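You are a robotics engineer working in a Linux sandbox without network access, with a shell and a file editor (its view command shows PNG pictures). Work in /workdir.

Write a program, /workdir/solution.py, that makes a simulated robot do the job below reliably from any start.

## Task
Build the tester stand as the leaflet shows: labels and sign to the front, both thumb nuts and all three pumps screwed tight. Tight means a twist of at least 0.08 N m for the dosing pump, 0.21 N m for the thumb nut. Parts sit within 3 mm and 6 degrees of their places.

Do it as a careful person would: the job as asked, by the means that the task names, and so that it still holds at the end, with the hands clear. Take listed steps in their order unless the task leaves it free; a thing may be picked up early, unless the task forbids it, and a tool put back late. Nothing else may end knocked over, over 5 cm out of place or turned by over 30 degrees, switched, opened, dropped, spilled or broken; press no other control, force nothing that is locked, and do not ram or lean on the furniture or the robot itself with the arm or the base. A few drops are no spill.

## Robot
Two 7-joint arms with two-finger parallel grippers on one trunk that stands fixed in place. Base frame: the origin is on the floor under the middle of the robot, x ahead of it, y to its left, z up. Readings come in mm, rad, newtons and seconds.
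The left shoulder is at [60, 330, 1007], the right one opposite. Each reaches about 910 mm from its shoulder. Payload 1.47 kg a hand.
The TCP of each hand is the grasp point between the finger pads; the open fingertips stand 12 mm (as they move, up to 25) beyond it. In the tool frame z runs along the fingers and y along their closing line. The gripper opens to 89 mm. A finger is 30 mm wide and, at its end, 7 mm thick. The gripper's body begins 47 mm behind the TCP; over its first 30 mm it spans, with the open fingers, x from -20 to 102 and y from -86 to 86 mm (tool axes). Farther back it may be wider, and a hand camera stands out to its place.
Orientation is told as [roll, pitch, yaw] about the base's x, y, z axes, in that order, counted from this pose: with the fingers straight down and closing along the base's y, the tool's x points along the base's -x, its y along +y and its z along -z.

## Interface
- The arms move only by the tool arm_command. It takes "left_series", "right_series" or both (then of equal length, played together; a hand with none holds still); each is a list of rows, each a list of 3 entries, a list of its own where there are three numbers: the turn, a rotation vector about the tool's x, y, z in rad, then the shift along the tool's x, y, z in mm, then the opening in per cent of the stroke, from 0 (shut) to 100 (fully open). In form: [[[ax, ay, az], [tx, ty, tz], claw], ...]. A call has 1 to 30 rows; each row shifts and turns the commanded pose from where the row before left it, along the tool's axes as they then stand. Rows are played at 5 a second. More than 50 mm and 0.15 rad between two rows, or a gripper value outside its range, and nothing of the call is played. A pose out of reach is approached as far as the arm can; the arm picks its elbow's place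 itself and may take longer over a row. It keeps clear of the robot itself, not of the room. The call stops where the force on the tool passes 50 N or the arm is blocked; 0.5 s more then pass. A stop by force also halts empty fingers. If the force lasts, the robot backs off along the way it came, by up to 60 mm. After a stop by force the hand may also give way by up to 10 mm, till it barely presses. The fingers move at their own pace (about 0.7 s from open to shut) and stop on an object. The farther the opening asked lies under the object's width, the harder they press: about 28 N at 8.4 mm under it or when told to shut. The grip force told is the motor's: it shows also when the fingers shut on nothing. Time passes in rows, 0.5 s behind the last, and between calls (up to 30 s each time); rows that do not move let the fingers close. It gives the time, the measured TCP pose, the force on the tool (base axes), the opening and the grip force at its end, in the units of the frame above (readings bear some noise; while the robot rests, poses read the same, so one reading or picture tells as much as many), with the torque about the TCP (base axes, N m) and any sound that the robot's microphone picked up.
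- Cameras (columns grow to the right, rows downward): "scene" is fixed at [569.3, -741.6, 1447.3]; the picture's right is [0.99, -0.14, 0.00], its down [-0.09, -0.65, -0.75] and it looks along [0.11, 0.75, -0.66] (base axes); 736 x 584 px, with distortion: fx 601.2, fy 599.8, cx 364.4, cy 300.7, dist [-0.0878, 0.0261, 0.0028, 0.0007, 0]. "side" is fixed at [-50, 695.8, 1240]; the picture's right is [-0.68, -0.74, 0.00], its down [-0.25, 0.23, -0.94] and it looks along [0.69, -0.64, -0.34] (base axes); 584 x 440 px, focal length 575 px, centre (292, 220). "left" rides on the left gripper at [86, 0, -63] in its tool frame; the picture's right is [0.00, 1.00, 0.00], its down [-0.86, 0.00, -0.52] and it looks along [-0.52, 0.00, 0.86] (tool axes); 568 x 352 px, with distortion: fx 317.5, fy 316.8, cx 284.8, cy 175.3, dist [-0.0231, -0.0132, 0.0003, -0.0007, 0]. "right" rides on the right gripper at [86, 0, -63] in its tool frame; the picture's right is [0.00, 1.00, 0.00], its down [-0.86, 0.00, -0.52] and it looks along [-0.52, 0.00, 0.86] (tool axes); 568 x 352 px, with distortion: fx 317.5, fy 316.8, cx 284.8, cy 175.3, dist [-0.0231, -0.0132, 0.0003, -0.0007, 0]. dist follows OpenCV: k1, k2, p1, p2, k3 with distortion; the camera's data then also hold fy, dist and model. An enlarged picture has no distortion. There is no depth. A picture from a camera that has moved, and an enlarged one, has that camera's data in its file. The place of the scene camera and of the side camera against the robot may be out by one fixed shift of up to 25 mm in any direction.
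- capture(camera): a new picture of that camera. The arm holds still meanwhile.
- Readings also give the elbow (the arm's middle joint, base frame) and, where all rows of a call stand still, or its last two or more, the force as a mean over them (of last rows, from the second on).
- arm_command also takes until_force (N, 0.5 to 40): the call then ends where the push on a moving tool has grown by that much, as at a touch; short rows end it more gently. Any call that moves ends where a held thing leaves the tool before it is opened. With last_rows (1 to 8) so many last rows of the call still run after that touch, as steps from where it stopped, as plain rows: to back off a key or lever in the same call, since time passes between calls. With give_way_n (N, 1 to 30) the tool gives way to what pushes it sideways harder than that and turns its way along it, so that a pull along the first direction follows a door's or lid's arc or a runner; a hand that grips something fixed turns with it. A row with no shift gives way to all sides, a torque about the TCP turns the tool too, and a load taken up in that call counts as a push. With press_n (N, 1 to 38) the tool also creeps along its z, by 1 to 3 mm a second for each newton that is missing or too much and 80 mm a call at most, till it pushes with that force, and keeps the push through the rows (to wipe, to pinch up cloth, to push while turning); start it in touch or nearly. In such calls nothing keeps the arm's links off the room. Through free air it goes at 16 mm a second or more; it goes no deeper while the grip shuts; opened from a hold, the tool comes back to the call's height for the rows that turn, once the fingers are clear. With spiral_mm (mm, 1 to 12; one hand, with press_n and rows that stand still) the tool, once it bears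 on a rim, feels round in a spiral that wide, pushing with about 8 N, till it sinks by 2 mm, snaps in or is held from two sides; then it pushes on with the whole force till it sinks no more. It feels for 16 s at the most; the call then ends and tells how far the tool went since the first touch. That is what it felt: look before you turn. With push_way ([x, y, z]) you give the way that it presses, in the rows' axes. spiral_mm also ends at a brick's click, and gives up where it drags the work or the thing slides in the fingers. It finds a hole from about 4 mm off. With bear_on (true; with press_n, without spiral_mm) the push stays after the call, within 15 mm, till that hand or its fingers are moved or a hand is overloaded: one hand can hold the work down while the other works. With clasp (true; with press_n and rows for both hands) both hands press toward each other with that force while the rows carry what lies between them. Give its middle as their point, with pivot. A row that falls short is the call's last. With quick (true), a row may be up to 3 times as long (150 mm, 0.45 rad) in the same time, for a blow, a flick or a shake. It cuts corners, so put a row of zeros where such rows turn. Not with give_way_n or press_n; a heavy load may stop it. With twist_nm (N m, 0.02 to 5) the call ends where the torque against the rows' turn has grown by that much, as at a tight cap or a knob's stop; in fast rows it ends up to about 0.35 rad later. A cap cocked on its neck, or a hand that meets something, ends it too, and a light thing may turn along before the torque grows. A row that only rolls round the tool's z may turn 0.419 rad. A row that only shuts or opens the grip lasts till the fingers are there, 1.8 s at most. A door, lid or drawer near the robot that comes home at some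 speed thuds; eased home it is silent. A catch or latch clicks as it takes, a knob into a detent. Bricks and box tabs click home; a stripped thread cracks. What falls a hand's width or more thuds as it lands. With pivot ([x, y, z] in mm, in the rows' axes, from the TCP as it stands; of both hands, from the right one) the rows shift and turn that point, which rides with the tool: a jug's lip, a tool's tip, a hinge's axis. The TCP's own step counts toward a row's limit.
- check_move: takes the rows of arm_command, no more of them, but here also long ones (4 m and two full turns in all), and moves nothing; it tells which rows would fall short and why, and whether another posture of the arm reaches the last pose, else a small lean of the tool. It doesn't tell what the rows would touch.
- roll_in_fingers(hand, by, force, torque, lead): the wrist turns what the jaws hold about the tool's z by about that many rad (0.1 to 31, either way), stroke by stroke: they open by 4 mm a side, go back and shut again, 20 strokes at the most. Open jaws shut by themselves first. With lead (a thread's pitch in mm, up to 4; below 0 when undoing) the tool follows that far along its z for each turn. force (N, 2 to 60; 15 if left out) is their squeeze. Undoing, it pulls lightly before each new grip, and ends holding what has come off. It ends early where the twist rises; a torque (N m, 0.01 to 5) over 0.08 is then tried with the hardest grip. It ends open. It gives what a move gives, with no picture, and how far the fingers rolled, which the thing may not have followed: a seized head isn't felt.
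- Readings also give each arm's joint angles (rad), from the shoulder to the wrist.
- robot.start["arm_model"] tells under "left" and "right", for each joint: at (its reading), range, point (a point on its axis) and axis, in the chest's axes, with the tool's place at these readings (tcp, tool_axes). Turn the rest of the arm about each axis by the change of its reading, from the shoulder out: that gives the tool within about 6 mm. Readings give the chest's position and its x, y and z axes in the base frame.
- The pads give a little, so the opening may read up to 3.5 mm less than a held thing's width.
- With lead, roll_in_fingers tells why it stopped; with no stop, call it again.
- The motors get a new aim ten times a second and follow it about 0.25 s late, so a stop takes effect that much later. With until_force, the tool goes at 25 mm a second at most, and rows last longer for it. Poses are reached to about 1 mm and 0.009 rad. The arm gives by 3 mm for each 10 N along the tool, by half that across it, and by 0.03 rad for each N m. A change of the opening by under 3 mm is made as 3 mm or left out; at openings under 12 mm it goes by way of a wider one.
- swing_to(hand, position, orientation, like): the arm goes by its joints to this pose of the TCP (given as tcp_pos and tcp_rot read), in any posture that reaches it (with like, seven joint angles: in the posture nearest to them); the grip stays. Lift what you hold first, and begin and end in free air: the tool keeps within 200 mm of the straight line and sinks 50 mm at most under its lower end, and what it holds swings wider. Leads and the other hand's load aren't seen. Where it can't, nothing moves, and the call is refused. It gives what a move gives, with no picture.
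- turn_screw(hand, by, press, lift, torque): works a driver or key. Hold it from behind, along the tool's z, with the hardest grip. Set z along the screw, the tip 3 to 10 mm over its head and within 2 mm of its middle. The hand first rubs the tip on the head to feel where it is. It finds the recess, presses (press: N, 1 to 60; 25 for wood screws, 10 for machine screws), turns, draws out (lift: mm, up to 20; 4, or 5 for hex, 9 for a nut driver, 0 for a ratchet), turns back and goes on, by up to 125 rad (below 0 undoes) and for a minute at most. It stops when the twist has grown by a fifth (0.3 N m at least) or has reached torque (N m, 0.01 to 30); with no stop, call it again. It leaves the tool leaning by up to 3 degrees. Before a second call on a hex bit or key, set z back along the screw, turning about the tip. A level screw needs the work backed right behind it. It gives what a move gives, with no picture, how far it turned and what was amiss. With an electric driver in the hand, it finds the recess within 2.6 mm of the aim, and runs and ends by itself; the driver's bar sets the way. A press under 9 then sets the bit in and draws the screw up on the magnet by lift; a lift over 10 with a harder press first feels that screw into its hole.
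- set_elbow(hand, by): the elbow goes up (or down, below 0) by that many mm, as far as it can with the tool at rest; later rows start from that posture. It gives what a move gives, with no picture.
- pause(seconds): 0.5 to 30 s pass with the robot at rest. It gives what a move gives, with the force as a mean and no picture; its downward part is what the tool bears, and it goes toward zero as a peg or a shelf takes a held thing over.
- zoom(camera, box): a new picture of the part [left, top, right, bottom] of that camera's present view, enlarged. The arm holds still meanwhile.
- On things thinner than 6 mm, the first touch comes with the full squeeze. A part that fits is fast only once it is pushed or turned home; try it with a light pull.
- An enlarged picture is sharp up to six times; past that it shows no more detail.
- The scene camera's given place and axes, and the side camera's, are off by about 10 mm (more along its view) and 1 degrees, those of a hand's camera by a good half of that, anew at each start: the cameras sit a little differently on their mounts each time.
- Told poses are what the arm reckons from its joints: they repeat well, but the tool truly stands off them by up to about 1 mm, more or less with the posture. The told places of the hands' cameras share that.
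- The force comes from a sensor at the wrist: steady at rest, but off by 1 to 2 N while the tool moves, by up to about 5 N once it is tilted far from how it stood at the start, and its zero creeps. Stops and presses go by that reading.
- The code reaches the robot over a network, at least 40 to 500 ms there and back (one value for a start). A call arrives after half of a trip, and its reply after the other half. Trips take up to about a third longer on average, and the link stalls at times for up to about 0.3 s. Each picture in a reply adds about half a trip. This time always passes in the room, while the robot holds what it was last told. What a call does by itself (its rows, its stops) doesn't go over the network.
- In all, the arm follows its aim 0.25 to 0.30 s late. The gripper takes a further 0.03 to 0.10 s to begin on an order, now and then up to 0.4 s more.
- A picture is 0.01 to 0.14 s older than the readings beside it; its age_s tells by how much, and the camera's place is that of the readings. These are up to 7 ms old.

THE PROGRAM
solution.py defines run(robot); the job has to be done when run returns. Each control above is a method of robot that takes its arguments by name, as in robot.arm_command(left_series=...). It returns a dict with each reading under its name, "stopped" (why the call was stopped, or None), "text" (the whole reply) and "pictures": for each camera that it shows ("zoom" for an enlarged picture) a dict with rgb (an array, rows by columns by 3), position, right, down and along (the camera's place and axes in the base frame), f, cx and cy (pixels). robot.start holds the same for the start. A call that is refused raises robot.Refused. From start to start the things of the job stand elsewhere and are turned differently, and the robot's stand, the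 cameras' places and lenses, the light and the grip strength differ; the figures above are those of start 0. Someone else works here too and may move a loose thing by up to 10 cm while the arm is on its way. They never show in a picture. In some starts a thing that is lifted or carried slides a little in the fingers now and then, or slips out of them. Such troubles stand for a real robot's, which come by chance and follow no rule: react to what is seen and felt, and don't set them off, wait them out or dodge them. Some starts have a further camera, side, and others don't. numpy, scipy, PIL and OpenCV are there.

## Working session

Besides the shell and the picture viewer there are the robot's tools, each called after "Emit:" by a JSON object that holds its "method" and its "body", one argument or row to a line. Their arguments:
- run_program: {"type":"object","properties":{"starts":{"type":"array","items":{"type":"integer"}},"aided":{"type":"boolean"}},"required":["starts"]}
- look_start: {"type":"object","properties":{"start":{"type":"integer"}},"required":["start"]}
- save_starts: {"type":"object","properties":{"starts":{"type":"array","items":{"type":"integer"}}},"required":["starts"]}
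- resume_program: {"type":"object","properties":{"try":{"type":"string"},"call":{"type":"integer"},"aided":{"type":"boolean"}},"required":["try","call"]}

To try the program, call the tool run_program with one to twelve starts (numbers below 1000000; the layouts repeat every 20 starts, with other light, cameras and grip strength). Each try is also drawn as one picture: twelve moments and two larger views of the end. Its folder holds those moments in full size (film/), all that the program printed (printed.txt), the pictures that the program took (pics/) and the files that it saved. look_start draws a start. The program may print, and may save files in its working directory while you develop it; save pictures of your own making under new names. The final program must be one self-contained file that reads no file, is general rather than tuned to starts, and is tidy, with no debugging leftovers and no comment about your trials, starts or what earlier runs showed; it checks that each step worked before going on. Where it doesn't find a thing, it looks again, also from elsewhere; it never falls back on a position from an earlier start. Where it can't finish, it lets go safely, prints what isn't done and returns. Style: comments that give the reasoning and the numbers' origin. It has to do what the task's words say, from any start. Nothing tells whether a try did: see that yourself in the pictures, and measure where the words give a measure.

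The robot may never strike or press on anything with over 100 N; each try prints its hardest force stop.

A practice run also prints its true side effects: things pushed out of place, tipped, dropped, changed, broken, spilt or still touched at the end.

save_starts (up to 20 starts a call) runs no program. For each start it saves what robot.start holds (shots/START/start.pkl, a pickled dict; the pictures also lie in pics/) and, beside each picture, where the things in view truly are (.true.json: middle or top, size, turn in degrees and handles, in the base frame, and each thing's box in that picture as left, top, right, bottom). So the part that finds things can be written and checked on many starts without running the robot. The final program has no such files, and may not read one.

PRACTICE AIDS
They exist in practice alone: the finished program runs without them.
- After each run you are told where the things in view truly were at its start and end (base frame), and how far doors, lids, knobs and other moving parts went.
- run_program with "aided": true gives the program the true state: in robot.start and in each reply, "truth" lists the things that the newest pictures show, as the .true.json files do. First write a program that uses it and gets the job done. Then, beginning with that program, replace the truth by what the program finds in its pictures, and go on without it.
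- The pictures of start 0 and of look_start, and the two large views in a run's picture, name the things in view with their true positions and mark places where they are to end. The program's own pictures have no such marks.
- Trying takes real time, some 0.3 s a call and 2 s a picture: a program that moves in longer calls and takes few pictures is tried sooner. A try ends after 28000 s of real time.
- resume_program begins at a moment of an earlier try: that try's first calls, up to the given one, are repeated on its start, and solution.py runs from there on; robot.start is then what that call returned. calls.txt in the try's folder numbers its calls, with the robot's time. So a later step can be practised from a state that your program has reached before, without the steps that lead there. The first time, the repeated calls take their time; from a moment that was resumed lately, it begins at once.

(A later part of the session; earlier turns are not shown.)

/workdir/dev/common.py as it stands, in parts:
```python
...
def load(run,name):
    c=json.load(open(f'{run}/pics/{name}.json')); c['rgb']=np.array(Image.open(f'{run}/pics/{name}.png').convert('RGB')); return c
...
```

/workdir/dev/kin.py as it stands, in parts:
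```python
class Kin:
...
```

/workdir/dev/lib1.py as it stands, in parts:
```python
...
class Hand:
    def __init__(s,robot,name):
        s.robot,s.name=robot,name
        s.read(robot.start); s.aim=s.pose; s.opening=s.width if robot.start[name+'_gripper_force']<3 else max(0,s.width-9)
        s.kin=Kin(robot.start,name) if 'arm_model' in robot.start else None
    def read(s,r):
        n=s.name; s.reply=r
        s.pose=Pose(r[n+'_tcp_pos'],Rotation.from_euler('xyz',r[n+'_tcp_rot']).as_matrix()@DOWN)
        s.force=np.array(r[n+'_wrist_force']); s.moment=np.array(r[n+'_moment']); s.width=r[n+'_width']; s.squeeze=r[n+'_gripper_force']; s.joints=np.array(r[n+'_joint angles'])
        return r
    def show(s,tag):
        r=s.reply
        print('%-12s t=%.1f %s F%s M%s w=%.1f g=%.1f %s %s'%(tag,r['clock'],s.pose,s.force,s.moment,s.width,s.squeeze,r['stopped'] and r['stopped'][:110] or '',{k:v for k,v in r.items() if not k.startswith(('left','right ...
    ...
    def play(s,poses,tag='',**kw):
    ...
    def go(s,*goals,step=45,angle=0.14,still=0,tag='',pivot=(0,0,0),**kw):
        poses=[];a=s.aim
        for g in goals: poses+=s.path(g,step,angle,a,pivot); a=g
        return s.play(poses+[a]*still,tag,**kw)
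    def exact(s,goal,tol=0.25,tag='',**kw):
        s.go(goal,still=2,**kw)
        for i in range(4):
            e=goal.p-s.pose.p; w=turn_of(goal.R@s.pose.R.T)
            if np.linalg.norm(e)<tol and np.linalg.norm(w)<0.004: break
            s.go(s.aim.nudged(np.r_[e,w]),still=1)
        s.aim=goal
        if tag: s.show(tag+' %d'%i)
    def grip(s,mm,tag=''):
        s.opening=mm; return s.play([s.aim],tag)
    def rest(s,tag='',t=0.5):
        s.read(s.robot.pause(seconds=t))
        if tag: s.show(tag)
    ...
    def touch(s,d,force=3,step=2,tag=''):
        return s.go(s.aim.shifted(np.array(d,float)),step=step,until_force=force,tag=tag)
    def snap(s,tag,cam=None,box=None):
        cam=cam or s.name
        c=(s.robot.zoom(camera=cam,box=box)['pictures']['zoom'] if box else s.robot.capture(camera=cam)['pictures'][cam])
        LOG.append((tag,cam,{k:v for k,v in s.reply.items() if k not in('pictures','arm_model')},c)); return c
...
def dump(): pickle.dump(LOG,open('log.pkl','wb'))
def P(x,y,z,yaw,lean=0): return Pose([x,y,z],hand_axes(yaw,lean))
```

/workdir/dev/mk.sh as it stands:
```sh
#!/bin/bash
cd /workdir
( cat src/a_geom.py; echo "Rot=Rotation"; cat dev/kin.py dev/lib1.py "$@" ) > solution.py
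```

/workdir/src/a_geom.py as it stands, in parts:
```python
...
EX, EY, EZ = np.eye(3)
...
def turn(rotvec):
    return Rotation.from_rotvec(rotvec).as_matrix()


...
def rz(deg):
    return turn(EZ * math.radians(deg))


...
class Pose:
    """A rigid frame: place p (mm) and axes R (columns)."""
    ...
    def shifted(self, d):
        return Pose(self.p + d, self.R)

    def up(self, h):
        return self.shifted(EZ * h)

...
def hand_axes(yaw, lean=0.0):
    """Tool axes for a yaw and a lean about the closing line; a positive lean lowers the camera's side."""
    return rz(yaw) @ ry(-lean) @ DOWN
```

View /workdir/pics/a.png

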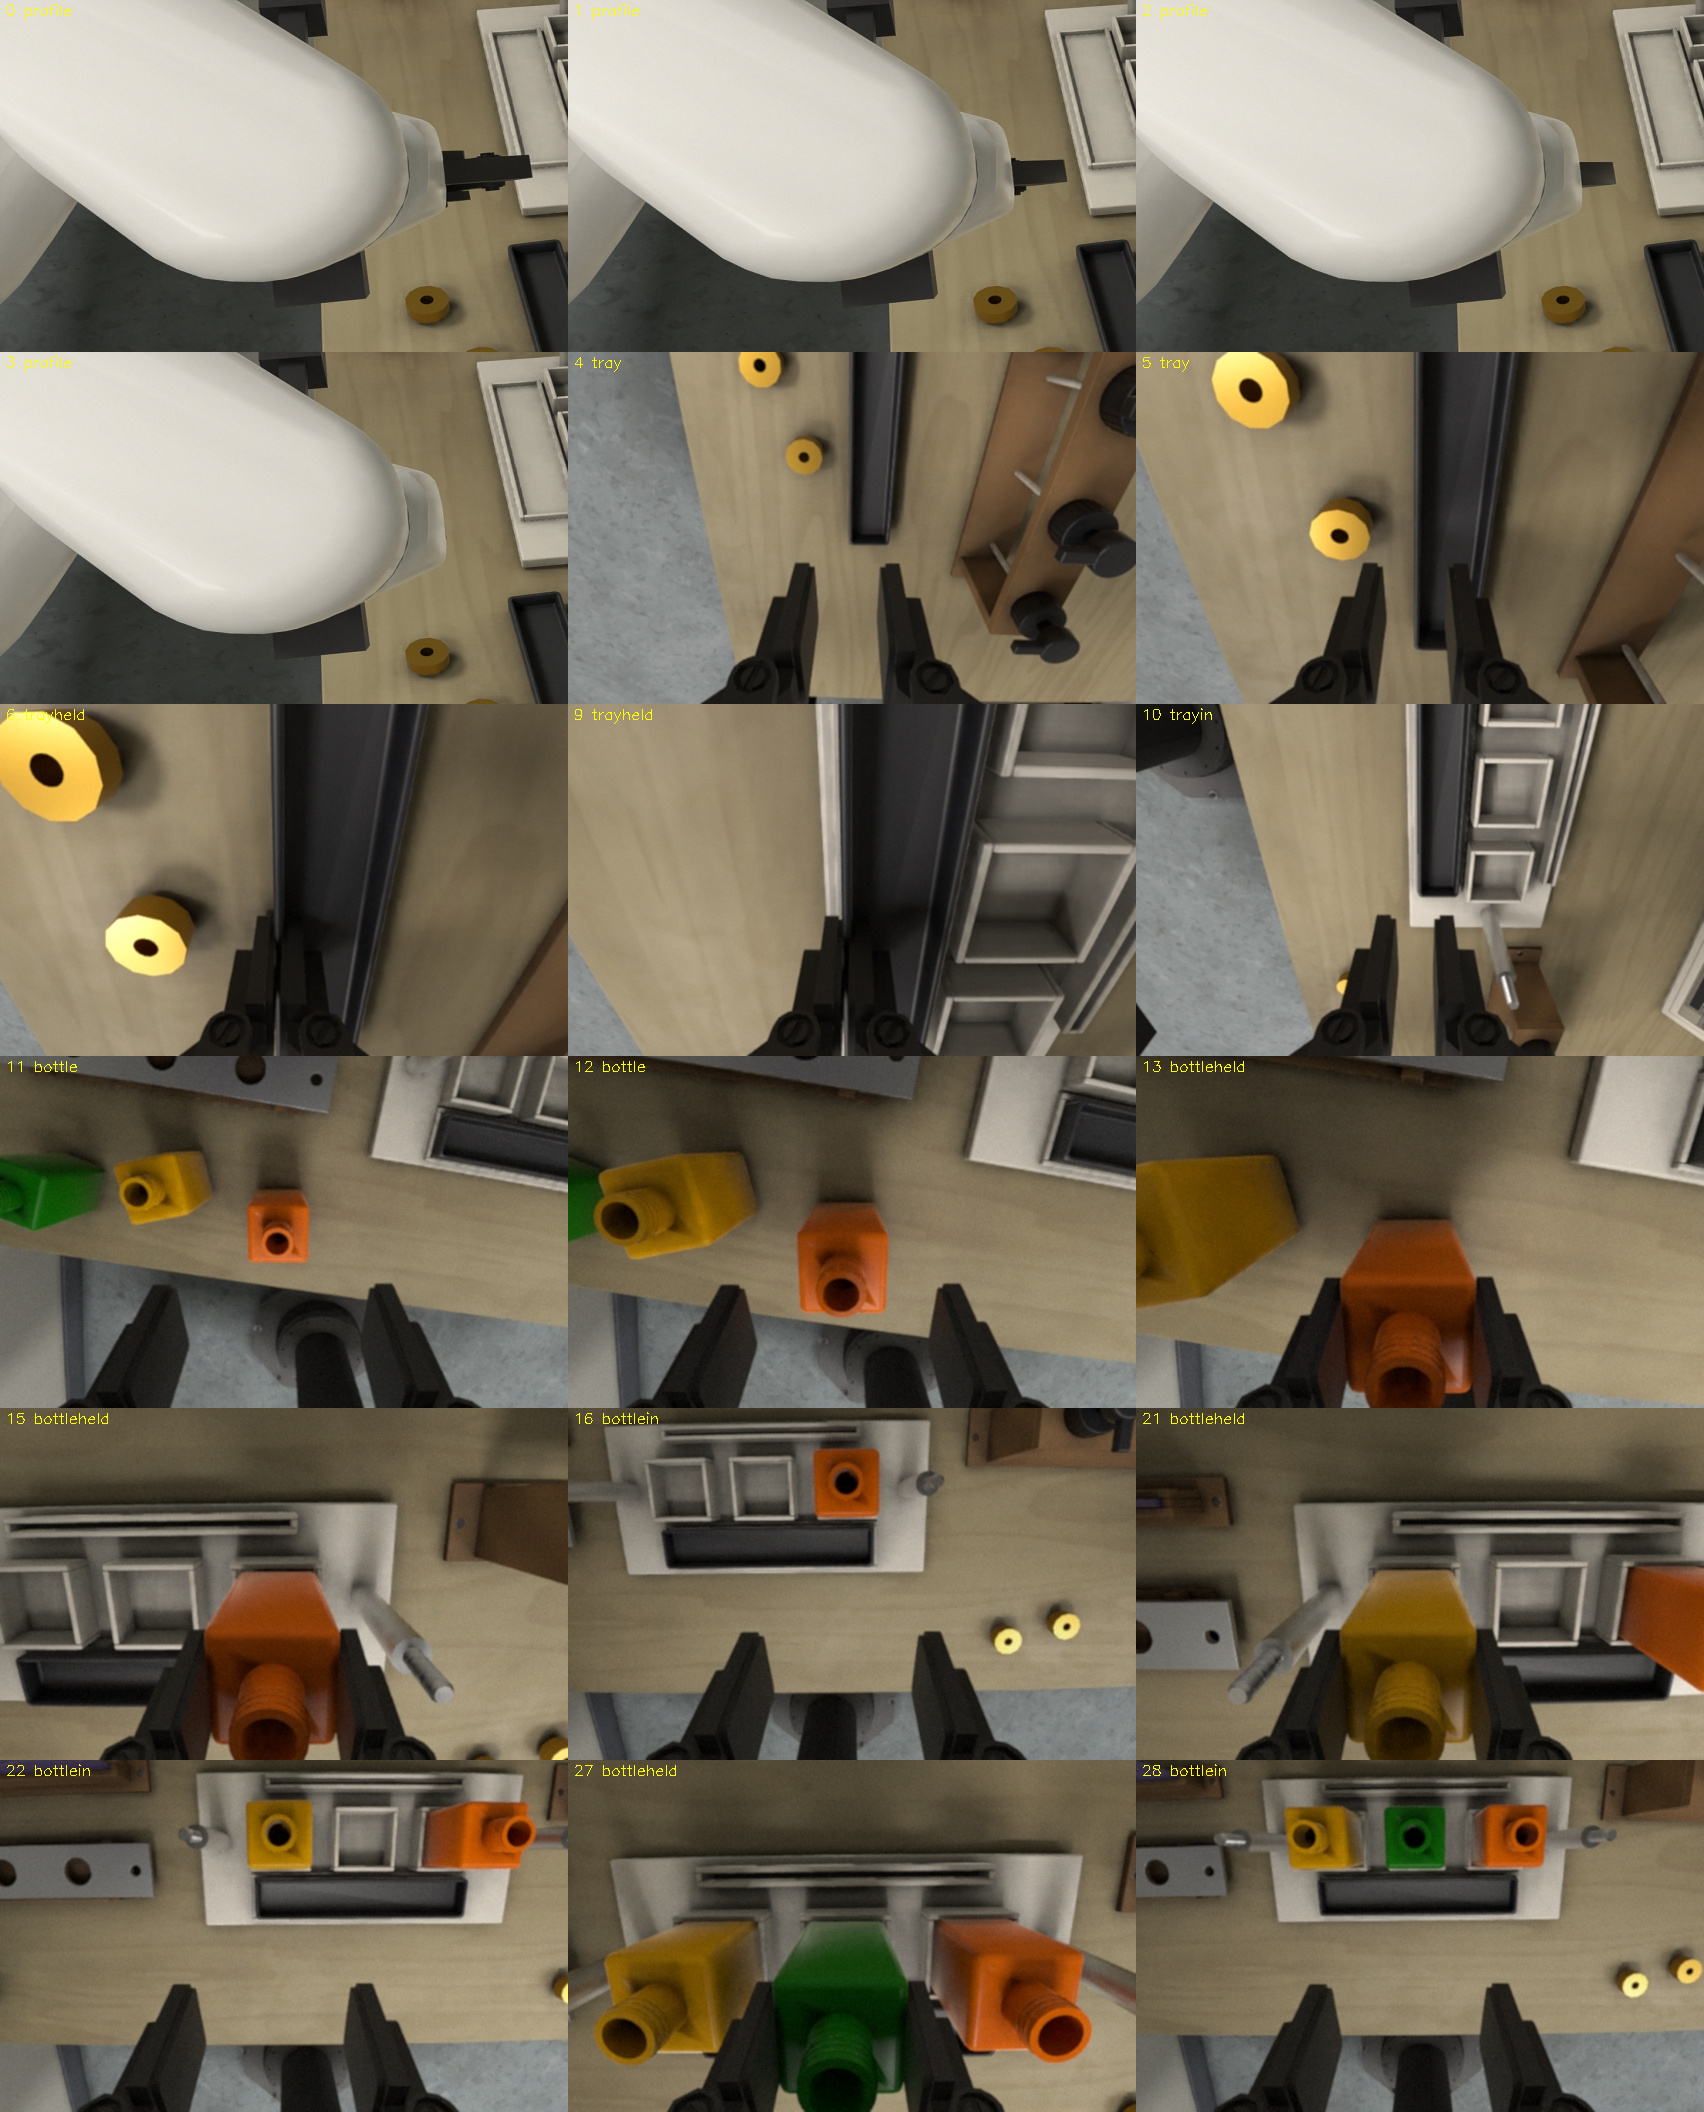

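```bash
cd /workdir && tail -3 runs/011_start0/calls.txt | cut -c1-200; python - <<'E'
s=open('/workdir/dev/lib1.py').read()
s=s.replace("s.kin=Kin(robot.start,name) if 'arm_model' in robot.start else None","s.kin=Kin(robot.start if 'arm_model' in robot.start else pickle.load(open('/workdir/shots/0/start.pkl','rb')),name)")
open('/workdir/dev/lib1.py','w').write(s)
E
cat > dev/e8.py <<'E'
def run(robot):
    print(robot.start.keys())
    L,R=Hand(robot,'left'),Hand(robot,'right'); L.rest(); R.rest(); L.opening=60;R.opening=14
    B=Pose([700,0,740])
    T=Pose([685,330,756]); G=Pose([0,7,0+19],hand_axes(90,-20))
    L.go(P(600,250,1000,130),P(640,330,1000,90)); L.snap('plate')
    L.go((T@G).up(60),still=1); L.snap('plate'); L.exact(T@G,tag='at plate')
    L.grip(30,'gripped'); L.snap('plateheld')
    L.go(L.aim.up(30),(T@G).shifted([-40,0,140]),still=2,tag='lifted'); L.snap('plateheld')
    D=B@Pose([10,0,96])
    L.go((D@G).shifted([-40,0,60]),(D@G).up(45)); L.exact((D@G).up(32),tag='hover'); L.snap('plateheld')
    L.touch([0,0,-36],6,3,'down'); L.rest('rest'); L.snap('plateheld')
    L.grip(60,'open'); L.go(L.aim.up(55),L.aim.shifted([-70,0,130]),still=1,tag='away'); L.snap('platein')
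    L.go(P(520,330,1000,180))
    T=Pose([558,-235,740]); G=Pose([0,0,5+23.5],hand_axes(-180))
    R.opening=50; R.go(P(540,-240,900,-180),(T@G).up(60),still=1); R.snap('nut'); R.exact(T@G,tag='at nut')
    R.grip(10,'gripped'); R.snap('nutheld')
    R.go(R.aim.up(150),still=2,tag='lifted')
    D=B@Pose([10,-126,123])
    R.go((D@G).up(25)); R.snap('nutheld'); R.exact((D@G).up(3),tag='hover'); R.snap('nutheld')
    R.touch([0,0,-28],4,2,'down'); R.rest('rest'); R.snap('nutheld')
    dump()
E
dev/mk.sh dev/e8.py
```

```text
116 130.6 s arm_command
117 132.6 s arm_command
118 132.7 s capture
```

Emit:
{"method": "resume_program", "body": {
  "try": "011_start0",
  "call": 118
}}

```text
start 0: the program ran to its end; ended at 190 s after 50 calls; force stops 0; side effects: ts nut0 is still touched; picture: runs/012_start0/film.png
truly, at the start (base frame, mm): tester bottle middle [586.0, 307.0, 792.0], turned -70.0 degrees; tester bottle middle [567.0, 406.0, 792.0], turned -103.0 degrees; tester bottle middle [568.0, 216.0, 792.0], turned -81.0 degrees; locking plate middle [685.0, 330.0, 758.0], turned -90.0 degrees; drip tray middle [638.0, -281.0, 749.0], turned -87.0 degrees; tester sign middle [770.0, 290.0, 841.0], turned -90.0 degrees; dosing pump middle [748.0, -230.0, 812.0], turned -90.0 degrees; dosing pump middle [748.0, -300.0, 812.0], turned -90.0 degrees; dosing pump middle [748.0, -370.0, 812.0], turned -90.0 degrees; thumb nut middle [558.0, -235.0, 748.0], turned -74.0 degrees; thumb nut middle [586.0, -297.0, 748.0], turned -90.0 degrees
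truly, at the end (base frame, mm): tester bottle middle [711.0, 72.0, 806.0], turned -90.0 degrees; tester bottle middle [710.0, 0.0, 806.0], turned -90.0 degrees; tester bottle middle [710.0, -73.0, 806.0], turned -90.0 degrees; locking plate middle [711.0, -1.0, 839.0], turned -90.0 degrees; drip tray middle [659.0, -1.0, 763.0], turned -90.0 degrees; tester sign middle [770.0, 290.0, 841.0], turned -90.0 degrees; dosing pump middle [748.0, -230.0, 812.0], turned -90.0 degrees; dosing pump middle [748.0, -300.0, 812.0], turned -90.0 degrees; dosing pump middle [748.0, -370.0, 812.0], turned -90.0 degrees; thumb nut middle [711.0, -126.0, 871.0], turned -67.0 degrees; thumb nut middle [574.0, -294.0, 748.0], turned -89.0 degrees; tester stand base middle [700.0, 0.0, 801.0], turned -90.0 degrees; leaflet middle [1039.0, -78.0, 873.0], turned -84.0 degrees
dict_keys(['stopped', 'text', 'clock', 'left_tcp_pos', 'left_tcp_rot', 'left_wrist_force', 'left_moment', 'left_width', 'left_gripper_force', 'left_joint angles', 'left_elbow', 'right_tcp_pos', 'right_tcp_rot', 'right_wrist_force', 'right_moment', 'right_width', 'right_gripper_force', 'right_joint angles', 'right_elbow', 'chest position', 'chest axes', 'taken', 'pictures', 'arm_model'])
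at plate 3   t=145.8 (685.7, 337.3, 774.8; yaw 90.4, tilt 20.1) F[ 0.2  0.2 -0.4] M[-0.03  0.02 -0.01] w=59.9 g=0.0  
gripped      t=147.0 (685.6, 337.4, 774.8; yaw 90.4, tilt 20.1) F[ 0.   0.3 -0.5] M[-0.04 -0.02 -0.04] w=48.1 g=28.1  
lifted       t=149.1 (645.4, 337.6, 914.9; yaw 90.5, tilt 20.0) F[ 0.1  0.4 -2.2] M[-0.06  0.01 -0.01] w=48.1 g=28.1  
hover 3      t=157.2 (709.8, 7.2, 888.4; yaw 89.9, tilt 19.9) F[ 0.5  0.5 -2. ] M[-0.06  0.08 -0.04] w=48.1 g=27.5  
down         t=160.4 (710.4, 7.1, 855.6; yaw 89.9, tilt 20.0) F[-0.8  0.7  2.7] M[-0.06  0.07 -0.02] w=48.1 g=27.8  
rest         t=161.5 (710.4, 7.1, 855.6; yaw 89.9, tilt 20.0) F[-0.6  0.8  2.6] M[-0.08  0.08 -0.02] w=48.1 g=28.1  
open         t=163.6 (710.4, 7.1, 855.6; yaw 90.0, tilt 20.0) F[ 0.3  0.3 -0.1] M[-0.03  0.03 -0.01] w=59.7 g=0.0  
away         t=165.5 (640.3, 7.5, 982.2; yaw 90.0, tilt 20.0) F[ 0.4  0.2 -0.7] M[-0.05  0.04 -0.02] w=59.7 g=0.1  
at nut 3     t=176.6 (558.0, -234.6, 768.3; yaw 180.0, tilt 0.1) F[-0.1 -0.2 -0.3] M[0.02 0.   0.02] w=50.0 g=0.1  
gripped      t=177.8 (558.0, -234.8, 768.3; yaw 180.0, tilt 0.1) F[-0.1 -0.1 -0.1] M[0.03 0.01 0.02] w=25.9 g=28.3  
lifted       t=179.9 (557.9, -235.5, 918.8; yaw 180.0, tilt 0.1) F[-0.2  0.  -1.3] M[ 0.01 -0.02  0.03] w=25.9 g=27.7  
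hover 3      t=187.2 (710.4, -125.8, 894.4; yaw 180.0, tilt 0.2) F[-0.1 -0.1 -0.8] M[0.01 0.   0.02] w=25.9 g=27.9  
down         t=189.1 (710.4, -125.7, 890.5; yaw 180.0, tilt 0.2) F[-1.1 -0.5 -0.3] M[0.05 0.01 0.03] w=25.9 g=27.8 stopped in row 5 (right hand): the force on the tool changed by as much as was asked; the commanded pose now l 
rest         t=190.2 (710.7, -125.7, 890.8; yaw 180.0, tilt 0.2) F[-0.6 -0.3 -0.6] M[ 0.05 -0.02  0.02] w=25.9 g=28.4
```

```bash
cd /workdir && cat > dev/e9.py <<'E'
def run(robot):
    L,R=Hand(robot,'left'),Hand(robot,'right'); L.rest(); R.rest(); L.opening=60;R.opening=10
    def roll(a,tag,step=0.2,**kw):
        n=math.ceil(abs(a)/step)
        return R.play([R.aim@Pose(R=turn(EZ*a*(i+1)/n)) for i in range(n)],tag,**kw)
    roll(-2.8,'back',press_n=3); print(R.reply['text'][-600:])
    for k in range(5): roll(1.1,'fwd',press_n=3,twist_nm=0.25)
    R.grip(40,'open'); roll(-2.7,'back',0.4)
    for k in range(6):
        R.read(robot.roll_in_fingers(hand='right',by=6.28,force=15,torque=0.25,lead=1.25)); R.aim=R.pose; R.show('roll'); 
        if k==0: print(R.reply['text'][-600:])
    R.snap('nut')
    dump()
E
dev/mk.sh dev/e9.py; tail -1 runs/012_start0/calls.txt
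```

```text
168 190.3 s capture
```

Emit:
{"method": "resume_program", "body": {
  "try": "012_start0",
  "call": 168
}}

```text
start 0: the program ran to its end; ended at 365 s after 17 calls; force stops 0; side effects: none; picture: runs/013_start0/film.png
truly, at the start (base frame, mm): tester bottle middle [586.0, 307.0, 792.0], turned -70.0 degrees; tester bottle middle [567.0, 406.0, 792.0], turned -103.0 degrees; tester bottle middle [568.0, 216.0, 792.0], turned -81.0 degrees; locking plate middle [685.0, 330.0, 758.0], turned -90.0 degrees; drip tray middle [638.0, -281.0, 749.0], turned -87.0 degrees; tester sign middle [770.0, 290.0, 841.0], turned -90.0 degrees; dosing pump middle [748.0, -230.0, 812.0], turned -90.0 degrees; dosing pump middle [748.0, -300.0, 812.0], turned -90.0 degrees; dosing pump middle [748.0, -370.0, 812.0], turned -90.0 degrees; thumb nut middle [558.0, -235.0, 748.0], turned -74.0 degrees; thumb nut middle [586.0, -297.0, 748.0], turned -90.0 degrees
truly, at the end (base frame, mm): tester bottle middle [711.0, 72.0, 806.0], turned -90.0 degrees; tester bottle middle [710.0, 0.0, 806.0], turned -90.0 degrees; tester bottle middle [710.0, -73.0, 806.0], turned -90.0 degrees; locking plate middle [711.0, -1.0, 839.0], turned -90.0 degrees; drip tray middle [659.0, -1.0, 763.0], turned -90.0 degrees; tester sign middle [770.0, 290.0, 841.0], turned -90.0 degrees; dosing pump middle [748.0, -230.0, 812.0], turned -90.0 degrees; dosing pump middle [748.0, -300.0, 812.0], turned -90.0 degrees; dosing pump middle [748.0, -370.0, 812.0], turned -90.0 degrees; thumb nut middle [710.0, -126.0, 850.0], turned 37.0 degrees; thumb nut middle [574.0, -294.0, 748.0], turned -89.0 degrees; tester stand base middle [700.0, 0.0, 801.0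], turned -90.0 degrees; leaflet middle [1039.0, -78.0, 873.0], turned -84.0 degrees
0.0, 1007.0]
chest axes: [[1.0, 0.0, 0.0], [0.0, 1.0, 0.0], [0.0, 0.0, 1.0]]
fwd          t=197.9 (710.3, -126.4, 876.1; yaw -82.6, tilt 0.1) F[-2.5 -2.   3. ] M[ 0.07 -0.03  0.06] w=25.9 g=28.0  
fwd          t=199.8 (709.4, -126.2, 876.0; yaw -145.7, tilt 0.2) F[-4.9 -2.1  1.9] M[ 0.05 -0.06  0.06] w=25.9 g=28.0  
fwd          t=201.6 (709.1, -125.2, 875.5; yaw 151.3, tilt 0.2) F[-3.5 -1.   2.3] M[ 0.01 -0.02  0.06] w=25.9 g=27.7  
fwd          t=203.5 (709.8, -125.0, 875.3; yaw 88.5, tilt 0.2) F[-2.   0.2  2.8] M[ 0.02 -0.02  0.05] w=25.9 g=28.3  
fwd          t=205.3 (710.6, -125.3, 875.2; yaw 25.4, tilt 0.2) F[-1.1  0.7  2. ] M[ 0.06 -0.04  0.04] w=25.9 g=27.7  
open         t=206.4 (710.6, -125.6, 873.7; yaw 25.4, tilt 0.2) F[ 0.  -0.3 -0.5] M[0.06 0.   0.04] w=40.0 g=0.1  
back         t=208.4 (711.1, -126.7, 873.3; yaw -179.6, tilt 0.4) F[-0.1 -0.7 -0.4] M[0.08 0.01 0.02] w=40.0 g=0.1  
roll         t=237.1 (709.6, -125.7, 872.6; yaw -179.9, tilt 0.3) F[-0.2 -0.3 -0.5] M[ 0.03 -0.01  0.03] w=41.6 g=0.1  {'fingers rolled': 6.283, 'strokes': 4}

left_gripper_force: 0.0
left_joint angles: [-0.215, -0.052, 0.209, 2.0, 0.012, 1.192, -0.012]
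left_elbow: [97.9, 326.9, 1302.0]
right_tcp_pos: [709.6, -125.7, 872.6]
right_tcp_rot: [-0.004, -0.003, -3.14]
right_wrist_force: [-0.2, -0.3, -0.5]
right_mean force: [-0.11, -0.15, -0.41]
right_moment: [0.03, -0.01, 0.03]
right_width: 41.6
right_gripper_force: 0.1
right_joint angles: [0.297, 0.862, 0.012, 1.04, -0.005, 1.243, 0.304]
right_elbow: [305.0, -254.0, 1158.0]
chest position: [-0.2, 0.0, 1007.0]
chest axes: [[1.0, 0.0, 0.0], [0.0, 1.0, 0.0], [0.0, 0.0, 1.0]]
fingers rolled: 6.283
strokes: 4
roll         t=265.1 (709.8, -125.6, 871.2; yaw -180.0, tilt 0.6) F[-0.1 -0.1 -0.5] M[0.02 0.   0.04] w=41.6 g=0.0  {'fingers rolled': 6.283, 'strokes': 4}
roll         t=293.9 (710.5, -126.0, 869.9; yaw -179.8, tilt 0.6) F[-0.2 -0.1 -0.3] M[ 0.   -0.01  0.03] w=41.6 g=0.0  {'fingers rolled': 6.283, 'strokes': 4}
roll         t=321.9 (709.9, -125.9, 868.5; yaw 179.5, tilt 0.9) F[-0.1 -0.1 -0.2] M[0.01 0.   0.02] w=42.1 g=0.0  {'fingers rolled': 6.283, 'strokes': 4}
roll         t=349.9 (709.8, -126.1, 867.7; yaw 179.7, tilt 1.6) F[-0.1  0.1 -0.2] M[-0.02  0.    0.03] w=38.9 g=0.0  {'fingers rolled': 6.283, 'strokes': 4}
roll         t=364.3 (710.2, -126.5, 867.5; yaw 103.6, tilt 1.6) F[ 0.1 -0.4 -0.3] M[0.06 0.03 0.03] w=38.9 g=0.0 the twist at the wrist rose to the torque asked for {'fingers rolled': 1.1, 'strokes': 3}
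```

```bash
cd /workdir && head -3 runs/013_start0/printed.txt | cut -c1-250; grep -n "press\|push" runs/013_start0/printed.txt | head
```

```text
back         t=196.1 (710.8, -126.0, 876.4; yaw -19.4, tilt 0.1) F[ 0.  -0.4  1.8] M[-0.02  0.01  0.03] w=25.9 g=27.7  
_width: 59.7
left_gripper_force: 0.0
```

```bash
cd /workdir && cat > dev/e10.py <<'E'
def run(robot):
    L,R=Hand(robot,'left'),Hand(robot,'right'); L.rest(); R.rest(); L.opening=60;R.opening=40
    def roll(a,tag,step=0.2,still=0,**kw):
        n=math.ceil(abs(a)/step); ps=[R.aim@Pose(R=turn(EZ*a*(i+1)/n)) for i in range(n)]
        return R.play(ps+ps[-1:]*still,tag,**kw)
    R.go(P(710,-126,869,-100),still=2,tag='ready')
    R.grip(0,'grip')
    for k in range(4): roll(-0.15,'back',still=2)
    for k in range(26):
        roll(0.1,'fwd',still=2)
        if 'sound' in R.reply['text']: print([l for l in R.reply['text'].split('\n') if 'sound' in l])
E
dev/mk.sh dev/e10.py; tail -1 runs/013_start0/calls.txt
```

```text
185 364.4 s capture
```

Emit:
{"method": "resume_program", "body": {
  "try": "013_start0",
  "call": 185
}}

```text
start 0: the program ran to its end; ended at 411 s after 34 calls; force stops 0; side effects: ts nut0 is still touched; picture: runs/014_start0/film.png
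truly, at the start (base frame, mm): tester bottle middle [586.0, 307.0, 792.0], turned -70.0 degrees; tester bottle middle [567.0, 406.0, 792.0], turned -103.0 degrees; tester bottle middle [568.0, 216.0, 792.0], turned -81.0 degrees; locking plate middle [685.0, 330.0, 758.0], turned -90.0 degrees; drip tray middle [638.0, -281.0, 749.0], turned -87.0 degrees; tester sign middle [770.0, 290.0, 841.0], turned -90.0 degrees; dosing pump middle [748.0, -230.0, 812.0], turned -90.0 degrees; dosing pump middle [748.0, -300.0, 812.0], turned -90.0 degrees; dosing pump middle [748.0, -370.0, 812.0], turned -90.0 degrees; thumb nut middle [558.0, -235.0, 748.0], turned -74.0 degrees; thumb nut middle [586.0, -297.0, 748.0], turned -90.0 degrees
truly, at the end (base frame, mm): tester bottle middle [711.0, 71.0, 806.0], turned -90.0 degrees; tester bottle middle [710.0, 0.0, 806.0], turned -90.0 degrees; tester bottle middle [710.0, -73.0, 806.0], turned -90.0 degrees; locking plate middle [711.0, -1.0, 839.0], turned -90.0 degrees; drip tray middle [659.0, -1.0, 763.0], turned -90.0 degrees; tester sign middle [770.0, 290.0, 841.0], turned -90.0 degrees; dosing pump middle [748.0, -230.0, 812.0], turned -90.0 degrees; dosing pump middle [748.0, -300.0, 812.0], turned -90.0 degrees; dosing pump middle [748.0, -370.0, 812.0], turned -90.0 degrees; thumb nut middle [710.0, -126.0, 850.0], turned 35.0 degrees; thumb nut middle [574.0, -294.0, 748.0], turned -89.0 degrees; tester stand base middle [700.0, 0.0, 801.0], turned -90.0 degrees; leaflet middle [1039.0, -78.0, 873.0], turned -84.0 degrees
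.0, -125.7, 869.3; yaw -99.6, tilt 0.2) F[ 1.2  0.6 -0.1] M[ 0.02 -0.11  0.14] w=28.1 g=27.9  
fwd          t=386.5 (709.7, -126.2, 869.4; yaw -105.4, tilt 0.2) F[-2.6 -2.4  1.3] M[-0.01  0.05  0.06] w=27.5 g=27.5  
fwd          t=387.8 (709.8, -125.7, 869.4; yaw -111.3, tilt 0.2) F[-0.7 -0.6  0.8] M[0.03 0.   0.  ] w=27.3 g=28.5  
fwd          t=389.0 (709.7, -125.7, 869.2; yaw -116.9, tilt 0.1) F[-1.1 -0.1  0.9] M[ 0.    0.12 -0.07] w=25.9 g=27.9  
fwd          t=391.0 (709.9, -125.6, 868.8; yaw -122.0, tilt 0.1) F[ 2.7  2.  -2.2] M[-0.08 -0.17  0.3 ] w=25.9 g=27.5  
fwd          t=392.3 (709.7, -125.9, 868.4; yaw -127.7, tilt 0.3) F[ 0.7  2.  -3. ] M[-0.02  0.04  0.35] w=26.7 g=28.2  
fwd          t=393.5 (709.7, -126.0, 868.3; yaw -133.6, tilt 0.4) F[-0.7  0.9 -3.5] M[-0.03  0.02  0.29] w=27.5 g=28.3  
fwd          t=394.8 (709.8, -125.8, 868.1; yaw -139.2, tilt 0.2) F[-2.7  1.2 -4.3] M[-0.11  0.05  0.24] w=27.5 g=27.8  
fwd          t=396.0 (709.4, -126.0, 868.1; yaw -145.3, tilt 0.3) F[-2.4  0.6 -4.8] M[-0.02  0.13  0.14] w=28.1 g=27.4  
fwd          t=397.3 (710.2, -125.5, 868.1; yaw -151.3, tilt 0.0) F[ 0.   2.7 -5.9] M[-0.01 -0.03  0.08] w=27.5 g=27.9  
fwd          t=398.5 (709.2, -126.0, 868.1; yaw -157.1, tilt 0.2) F[-3.3  1.4 -4.8] M[ 0.    0.04 -0.03] w=27.3 g=28.1  
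fwd          t=399.8 (709.7, -125.8, 868.2; yaw -162.9, tilt 0.3) F[-2.8  1.2 -5.1] M[ 0.06  0.15 -0.09] w=26.5 g=28.3  
fwd          t=401.0 (710.1, -125.6, 868.3; yaw -167.7, tilt 0.3) F[ 0.   1.  -5.5] M[ 0.08 -0.09  0.36] w=25.9 g=27.7  
fwd          t=402.3 (709.5, -125.7, 868.3; yaw -173.5, tilt 0.1) F[-1.9  0.4 -5.2] M[0.15 0.01 0.28] w=26.7 g=28.0  
fwd          t=403.5 (710.1, -125.6, 868.2; yaw -179.4, tilt 0.1) F[ 2.1  3.  -7.5] M[ 0.03 -0.03  0.25] w=27.5 g=28.5  
fwd          t=404.8 (709.4, -125.5, 868.1; yaw 174.6, tilt 0.3) F[-1.6  1.3 -5.8] M[-0.03  0.07  0.26] w=27.5 g=27.6  
fwd          t=406.0 (710.4, -126.0, 868.0; yaw 168.9, tilt 0.2) F[-0.1  3.1 -6.5] M[0.09 0.03 0.19] w=28.1 g=27.9  
fwd          t=407.2 (711.2, -126.0, 867.7; yaw 163.1, tilt 0.1) F[ 2.3  1.2 -6. ] M[-0.02  0.05  0.04] w=27.5 g=27.9  
fwd          t=408.5 (710.1, -125.8, 867.8; yaw 157.0, tilt 0.2) F[ 0.2  0.4 -5.6] M[ 0.08  0.06 -0.03] w=27.3 g=28.2  
fwd          t=409.8 (710.4, -126.1, 867.9; yaw 151.3, tilt 0.2) F[ 0.3  0.1 -5.5] M[ 0.01 -0.01 -0.1 ] w=26.5 g=28.1  
fwd          t=411.0 (710.4, -126.1, 868.0; yaw 146.3, tilt 0.3) F[-0.8 -0.6 -5.7] M[ 0.11 -0.19  0.38] w=25.9 g=27.7
```

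```bash
cd /workdir && cut -c1-170 runs/014_start0/printed.txt | head -12
```

```text
ready        t=371.8 (710.1, -126.2, 869.8; yaw -99.8, tilt 0.4) F[ 0.2  0.  -0.3] M[0.   0.03 0.02] w=39.2 g=0.0  
grip         t=372.8 (709.8, -126.2, 869.8; yaw -99.8, tilt 0.4) F[-1.3 -0.5  0.2] M[ 0.01  0.2  -0.01] w=28.1 g=28.0  
back         t=374.0 (709.8, -126.2, 869.8; yaw -91.1, tilt 0.1) F[ 0.6  0.  -0.1] M[0.04 0.16 0.03] w=27.5 g=28.2  
back         t=375.3 (710.0, -126.4, 869.8; yaw -82.3, tilt 0.1) F[ 0.9  0.2 -0.3] M[ 0.01 -0.09  0.1 ] w=26.7 g=27.8  
back         t=376.5 (710.4, -127.0, 869.9; yaw -74.3, tilt 0.0) F[ 1.  -0.1 -0.6] M[ 0.03 -0.16 -0.24] w=25.9 g=28.2  
back         t=377.8 (710.6, -126.8, 869.9; yaw -65.5, tilt 0.2) F[-0.8 -2.9 -0.2] M[ 0.18 -0.17 -0.16] w=25.9 g=27.7  
fwd          t=379.1 (710.3, -126.2, 869.6; yaw -70.5, tilt 0.2) F[-0.7 -1.1  0.1] M[-0.01 -0.17  0.37] w=25.9 g=27.8  
fwd          t=380.3 (710.2, -126.0, 869.6; yaw -75.9, tilt 0.2) F[ 0.7  0.3 -0.2] M[-0.01 -0.14  0.54] w=25.9 g=27.9  
fwd          t=381.5 (710.1, -125.7, 869.5; yaw -81.9, tilt 0.2) F[-0.6 -0.2  0. ] M[-0.01 -0.11  0.33] w=26.7 g=27.8  
fwd          t=382.8 (709.9, -125.6, 869.7; yaw -87.8, tilt 0.2) F[-0.4 -0.2  0.3] M[0.03 0.15 0.24] w=27.5 g=28.3  
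fwd          t=384.0 (709.9, -126.7, 869.2; yaw -93.7, tilt 0.1) F[-0.9 -1.2  0.5] M[0.   0.19 0.14] w=28.1 g=27.6  
fwd          t=385.3 (710.0, -125.7, 869.3; yaw -99.6, tilt 0.2) F[ 1.2  0.6 -0.1] M[ 0.02 -0.11  0.14] w=28.1 g=27.9  
```

```bash
cd /workdir && cat > dev/e11.py <<'E'
def run(robot):
    L,R=Hand(robot,'left'),Hand(robot,'right'); L.rest(); R.rest(); L.opening=60;R.opening=40
    print([t for t in R.reply.get('truth',[])])
    B=Pose([700,0,740])
    R.go(R.aim.up(80)); R.opening=50; R.go(P(660,-200,950,90),P(660,-230,960,180,-10))
    for y0,y1,lean in ((-230,72,-18),(-300,0,-12),(-370,-72,-8)):
        T=Pose([755,y0,832]); G=Pose([-23*math.sin(math.radians(-lean))*0.6,0,2+23.7+15*math.sin(math.radians(-lean))],hand_axes(180,lean))
        R.opening=46
        R.go((T@G).shifted([-40,0,100]),(T@G).up(55),still=1); R.snap('pump'); R.exact(T@G,tag='at pump')
        R.grip(10,'gripped'); R.snap('pumpheld')
        R.go(R.aim.up(90),step=20,still=2,tag='lifted'); R.snap('pumpheld')
        D=B@Pose([10,y1,118],rz(28))
        R.go(R.aim.shifted([-45,0,20]),(D@G).up(86)); R.exact((D@G).up(82),tag='hover'); R.snap('pumpheld')
        R.touch([0,0,-100],3,5,'down'); R.rest('rest'); R.snap('pumpheld')
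        R.grip(46,'open'); R.go(R.aim.up(55),R.aim.shifted([-70,0,100]),still=1,tag='away'); R.snap('pumpin')
    print([t for t in R.reply.get('truth',[])])
    dump()
E
dev/mk.sh dev/e11.py
```

```text
(no output)
```

Emit:
{"method": "resume_program", "body": {
  "try": "013_start0",
  "call": 185,
  "aided": true
}}

```text
start 0: the program ran to its end; ended at 462 s after 76 calls; force stops 0; side effects: none; picture: runs/015_start0/film.png
truly, at the start (base frame, mm): tester bottle middle [586.0, 307.0, 792.0], turned -70.0 degrees; tester bottle middle [567.0, 406.0, 792.0], turned -103.0 degrees; tester bottle middle [568.0, 216.0, 792.0], turned -81.0 degrees; locking plate middle [685.0, 330.0, 758.0], turned -90.0 degrees; drip tray middle [638.0, -281.0, 749.0], turned -87.0 degrees; tester sign middle [770.0, 290.0, 841.0], turned -90.0 degrees; dosing pump middle [748.0, -230.0, 812.0], turned -90.0 degrees; dosing pump middle [748.0, -300.0, 812.0], turned -90.0 degrees; dosing pump middle [748.0, -370.0, 812.0], turned -90.0 degrees; thumb nut middle [558.0, -235.0, 748.0], turned -74.0 degrees; thumb nut middle [586.0, -297.0, 748.0], turned -90.0 degrees
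truly, at the end (base frame, mm): tester bottle middle [711.0, 71.0, 806.0], turned -90.0 degrees; tester bottle middle [710.0, 0.0, 806.0], turned -90.0 degrees; tester bottle middle [711.0, -73.0, 806.0], turned -90.0 degrees; locking plate middle [711.0, -1.0, 839.0], turned -90.0 degrees; drip tray middle [659.0, -1.0, 763.0], turned -90.0 degrees; tester sign middle [770.0, 290.0, 841.0], turned -90.0 degrees; dosing pump middle [705.0, 68.0, 833.0], turned -62.0 degrees; dosing pump middle [703.0, -2.0, 837.0], turned -61.0 degrees; dosing pump middle [705.0, -76.0, 833.0], turned -62.0 degrees; thumb nut middle [710.0, -126.0, 850.0], turned 37.0 degrees; thumb nut middle [574.0, -294.0, 748.0], turned -89.0 degrees; tester stand base middle [700.0, 0.0, 801.0], turned -90.0 degrees; leaflet middle [1039.0, -78.0, 873.0], turned -84.0 degrees
size': [31.0, 45.0, 116.0], 'yaw': -62.0, 'tilt': 0, 'foot_top_z': [775.0, 891.0]}, {'name': 'thumb nut', 'centre': [710.0, -126.0, 850.0], 'size': [28.0, 28.0, 17.0], 'yaw': 37.0, 'tilt': 0, 'foot_top_z': [842.0, 859.0]}, {'name': 'thumb nut', 'centre': [574.0, -294.0, 748.0], 'size': [28.0, 28.0, 17.0], 'yaw': -89.0, 'tilt': 0, 'foot_top_z': [740.0, 757.0]}, {'name': 'tester stand base', 'centre': [700.0, 0.0, 801.0], 'size': [290.0, 136.0, 123.0], 'yaw': -90.0, 'tilt': 0, 'foot_top_z': [740.0, 863.0]}, {'name': 'leaflet', 'centre': [1039.0, -78.0, 873.0], 'size': [420.0, 193.0, 265.0], 'yaw': -84.0, 'tilt': 0, 'foot_top_z': [740.0, 1005.0]}]}
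[{'name': 'tester bottle', 'centre': [711.0, 71.0, 806.0], 'size': [44.0, 44.0, 104.0], 'yaw': -90.0, 'tilt': 0, 'foot_top_z': [754.0, 858.0]}, {'name': 'tester bottle', 'centre': [710.0, 0.0, 806.0], 'size': [44.0, 44.0, 104.0], 'yaw': -90.0, 'tilt': 0, 'foot_top_z': [754.0, 858.0]}, {'name': 'tester bottle', 'centre': [711.0, -73.0, 806.0], 'size': [44.0, 44.0, 104.0], 'yaw': -90.0, 'tilt': 0, 'foot_top_z': [754.0, 858.0]}, {'name': 'locking plate', 'centre': [711.0, -1.0, 839.0], 'size': [280.0, 48.0, 5.0], 'yaw': -90.0, 'tilt': 0, 'foot_top_z': [837.0, 842.0]}, {'name': 'drip tray', 'centre': [659.0, -1.0, 763.0], 'size': [190.0, 36.0, 18.0], 'yaw': -90.0, 'tilt': 0, 'foot_top_z': [754.0, 772.0]}, {'name': 'tester sign', 'centre': [770.0, 290.0, 841.0], 'size': [160.0, 4.0, 190.0], 'yaw': -90.0, 'tilt': 0, 'foot_top_z': [746.0, 936.0]}, {'name': 'dosing pump', 'centre': [705.0, 68.0, 833.0], 'size': [31.0, 45.0, 116.0], 'yaw': -62.0, 'tilt': 0, 'foot_top_z': [775.0, 891.0]}, {'name': 'dosing pump', 'centre': [703.0, -2.0, 837.0], 'size': [31.0, 45.0, 116.0], 'yaw': -61.0, 'tilt': 7, 'foot_top_z': [777.0, 898.0]}, {'name': 'dosing pump', 'centre': [705.0, -76.0, 833.0], 'size': [31.0, 45.0, 116.0], 'yaw': -62.0, 'tilt': 0, 'foot_top_z': [775.0, 891.0]}, {'name': 'thumb nut', 'centre': [710.0, -126.0, 850.0], 'size': [28.0, 28.0, 17.0], 'yaw': 37.0, 'tilt': 0, 'foot_top_z': [842.0, 859.0]}, {'name': 'thumb nut', 'centre': [574.0, -294.0, 748.0], 'size': [28.0, 28.0, 17.0], 'yaw': -89.0, 'tilt': 0, 'foot_top_z': [740.0, 757.0]}, {'name': 'tester stand base', 'centre': [700.0, 0.0, 801.0], 'size': [290.0, 136.0, 123.0], 'yaw': -90.0, 'tilt': 0, 'foot_top_z': [740.0, 863.0]}, {'name': 'leaflet', 'centre': [1039.0, -78.0, 873.0], 'size': [420.0, 193.0, 265.0], 'yaw': -84.0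, 'tilt': 0, 'foot_top_z': [740.0, 1005.0]}]
```

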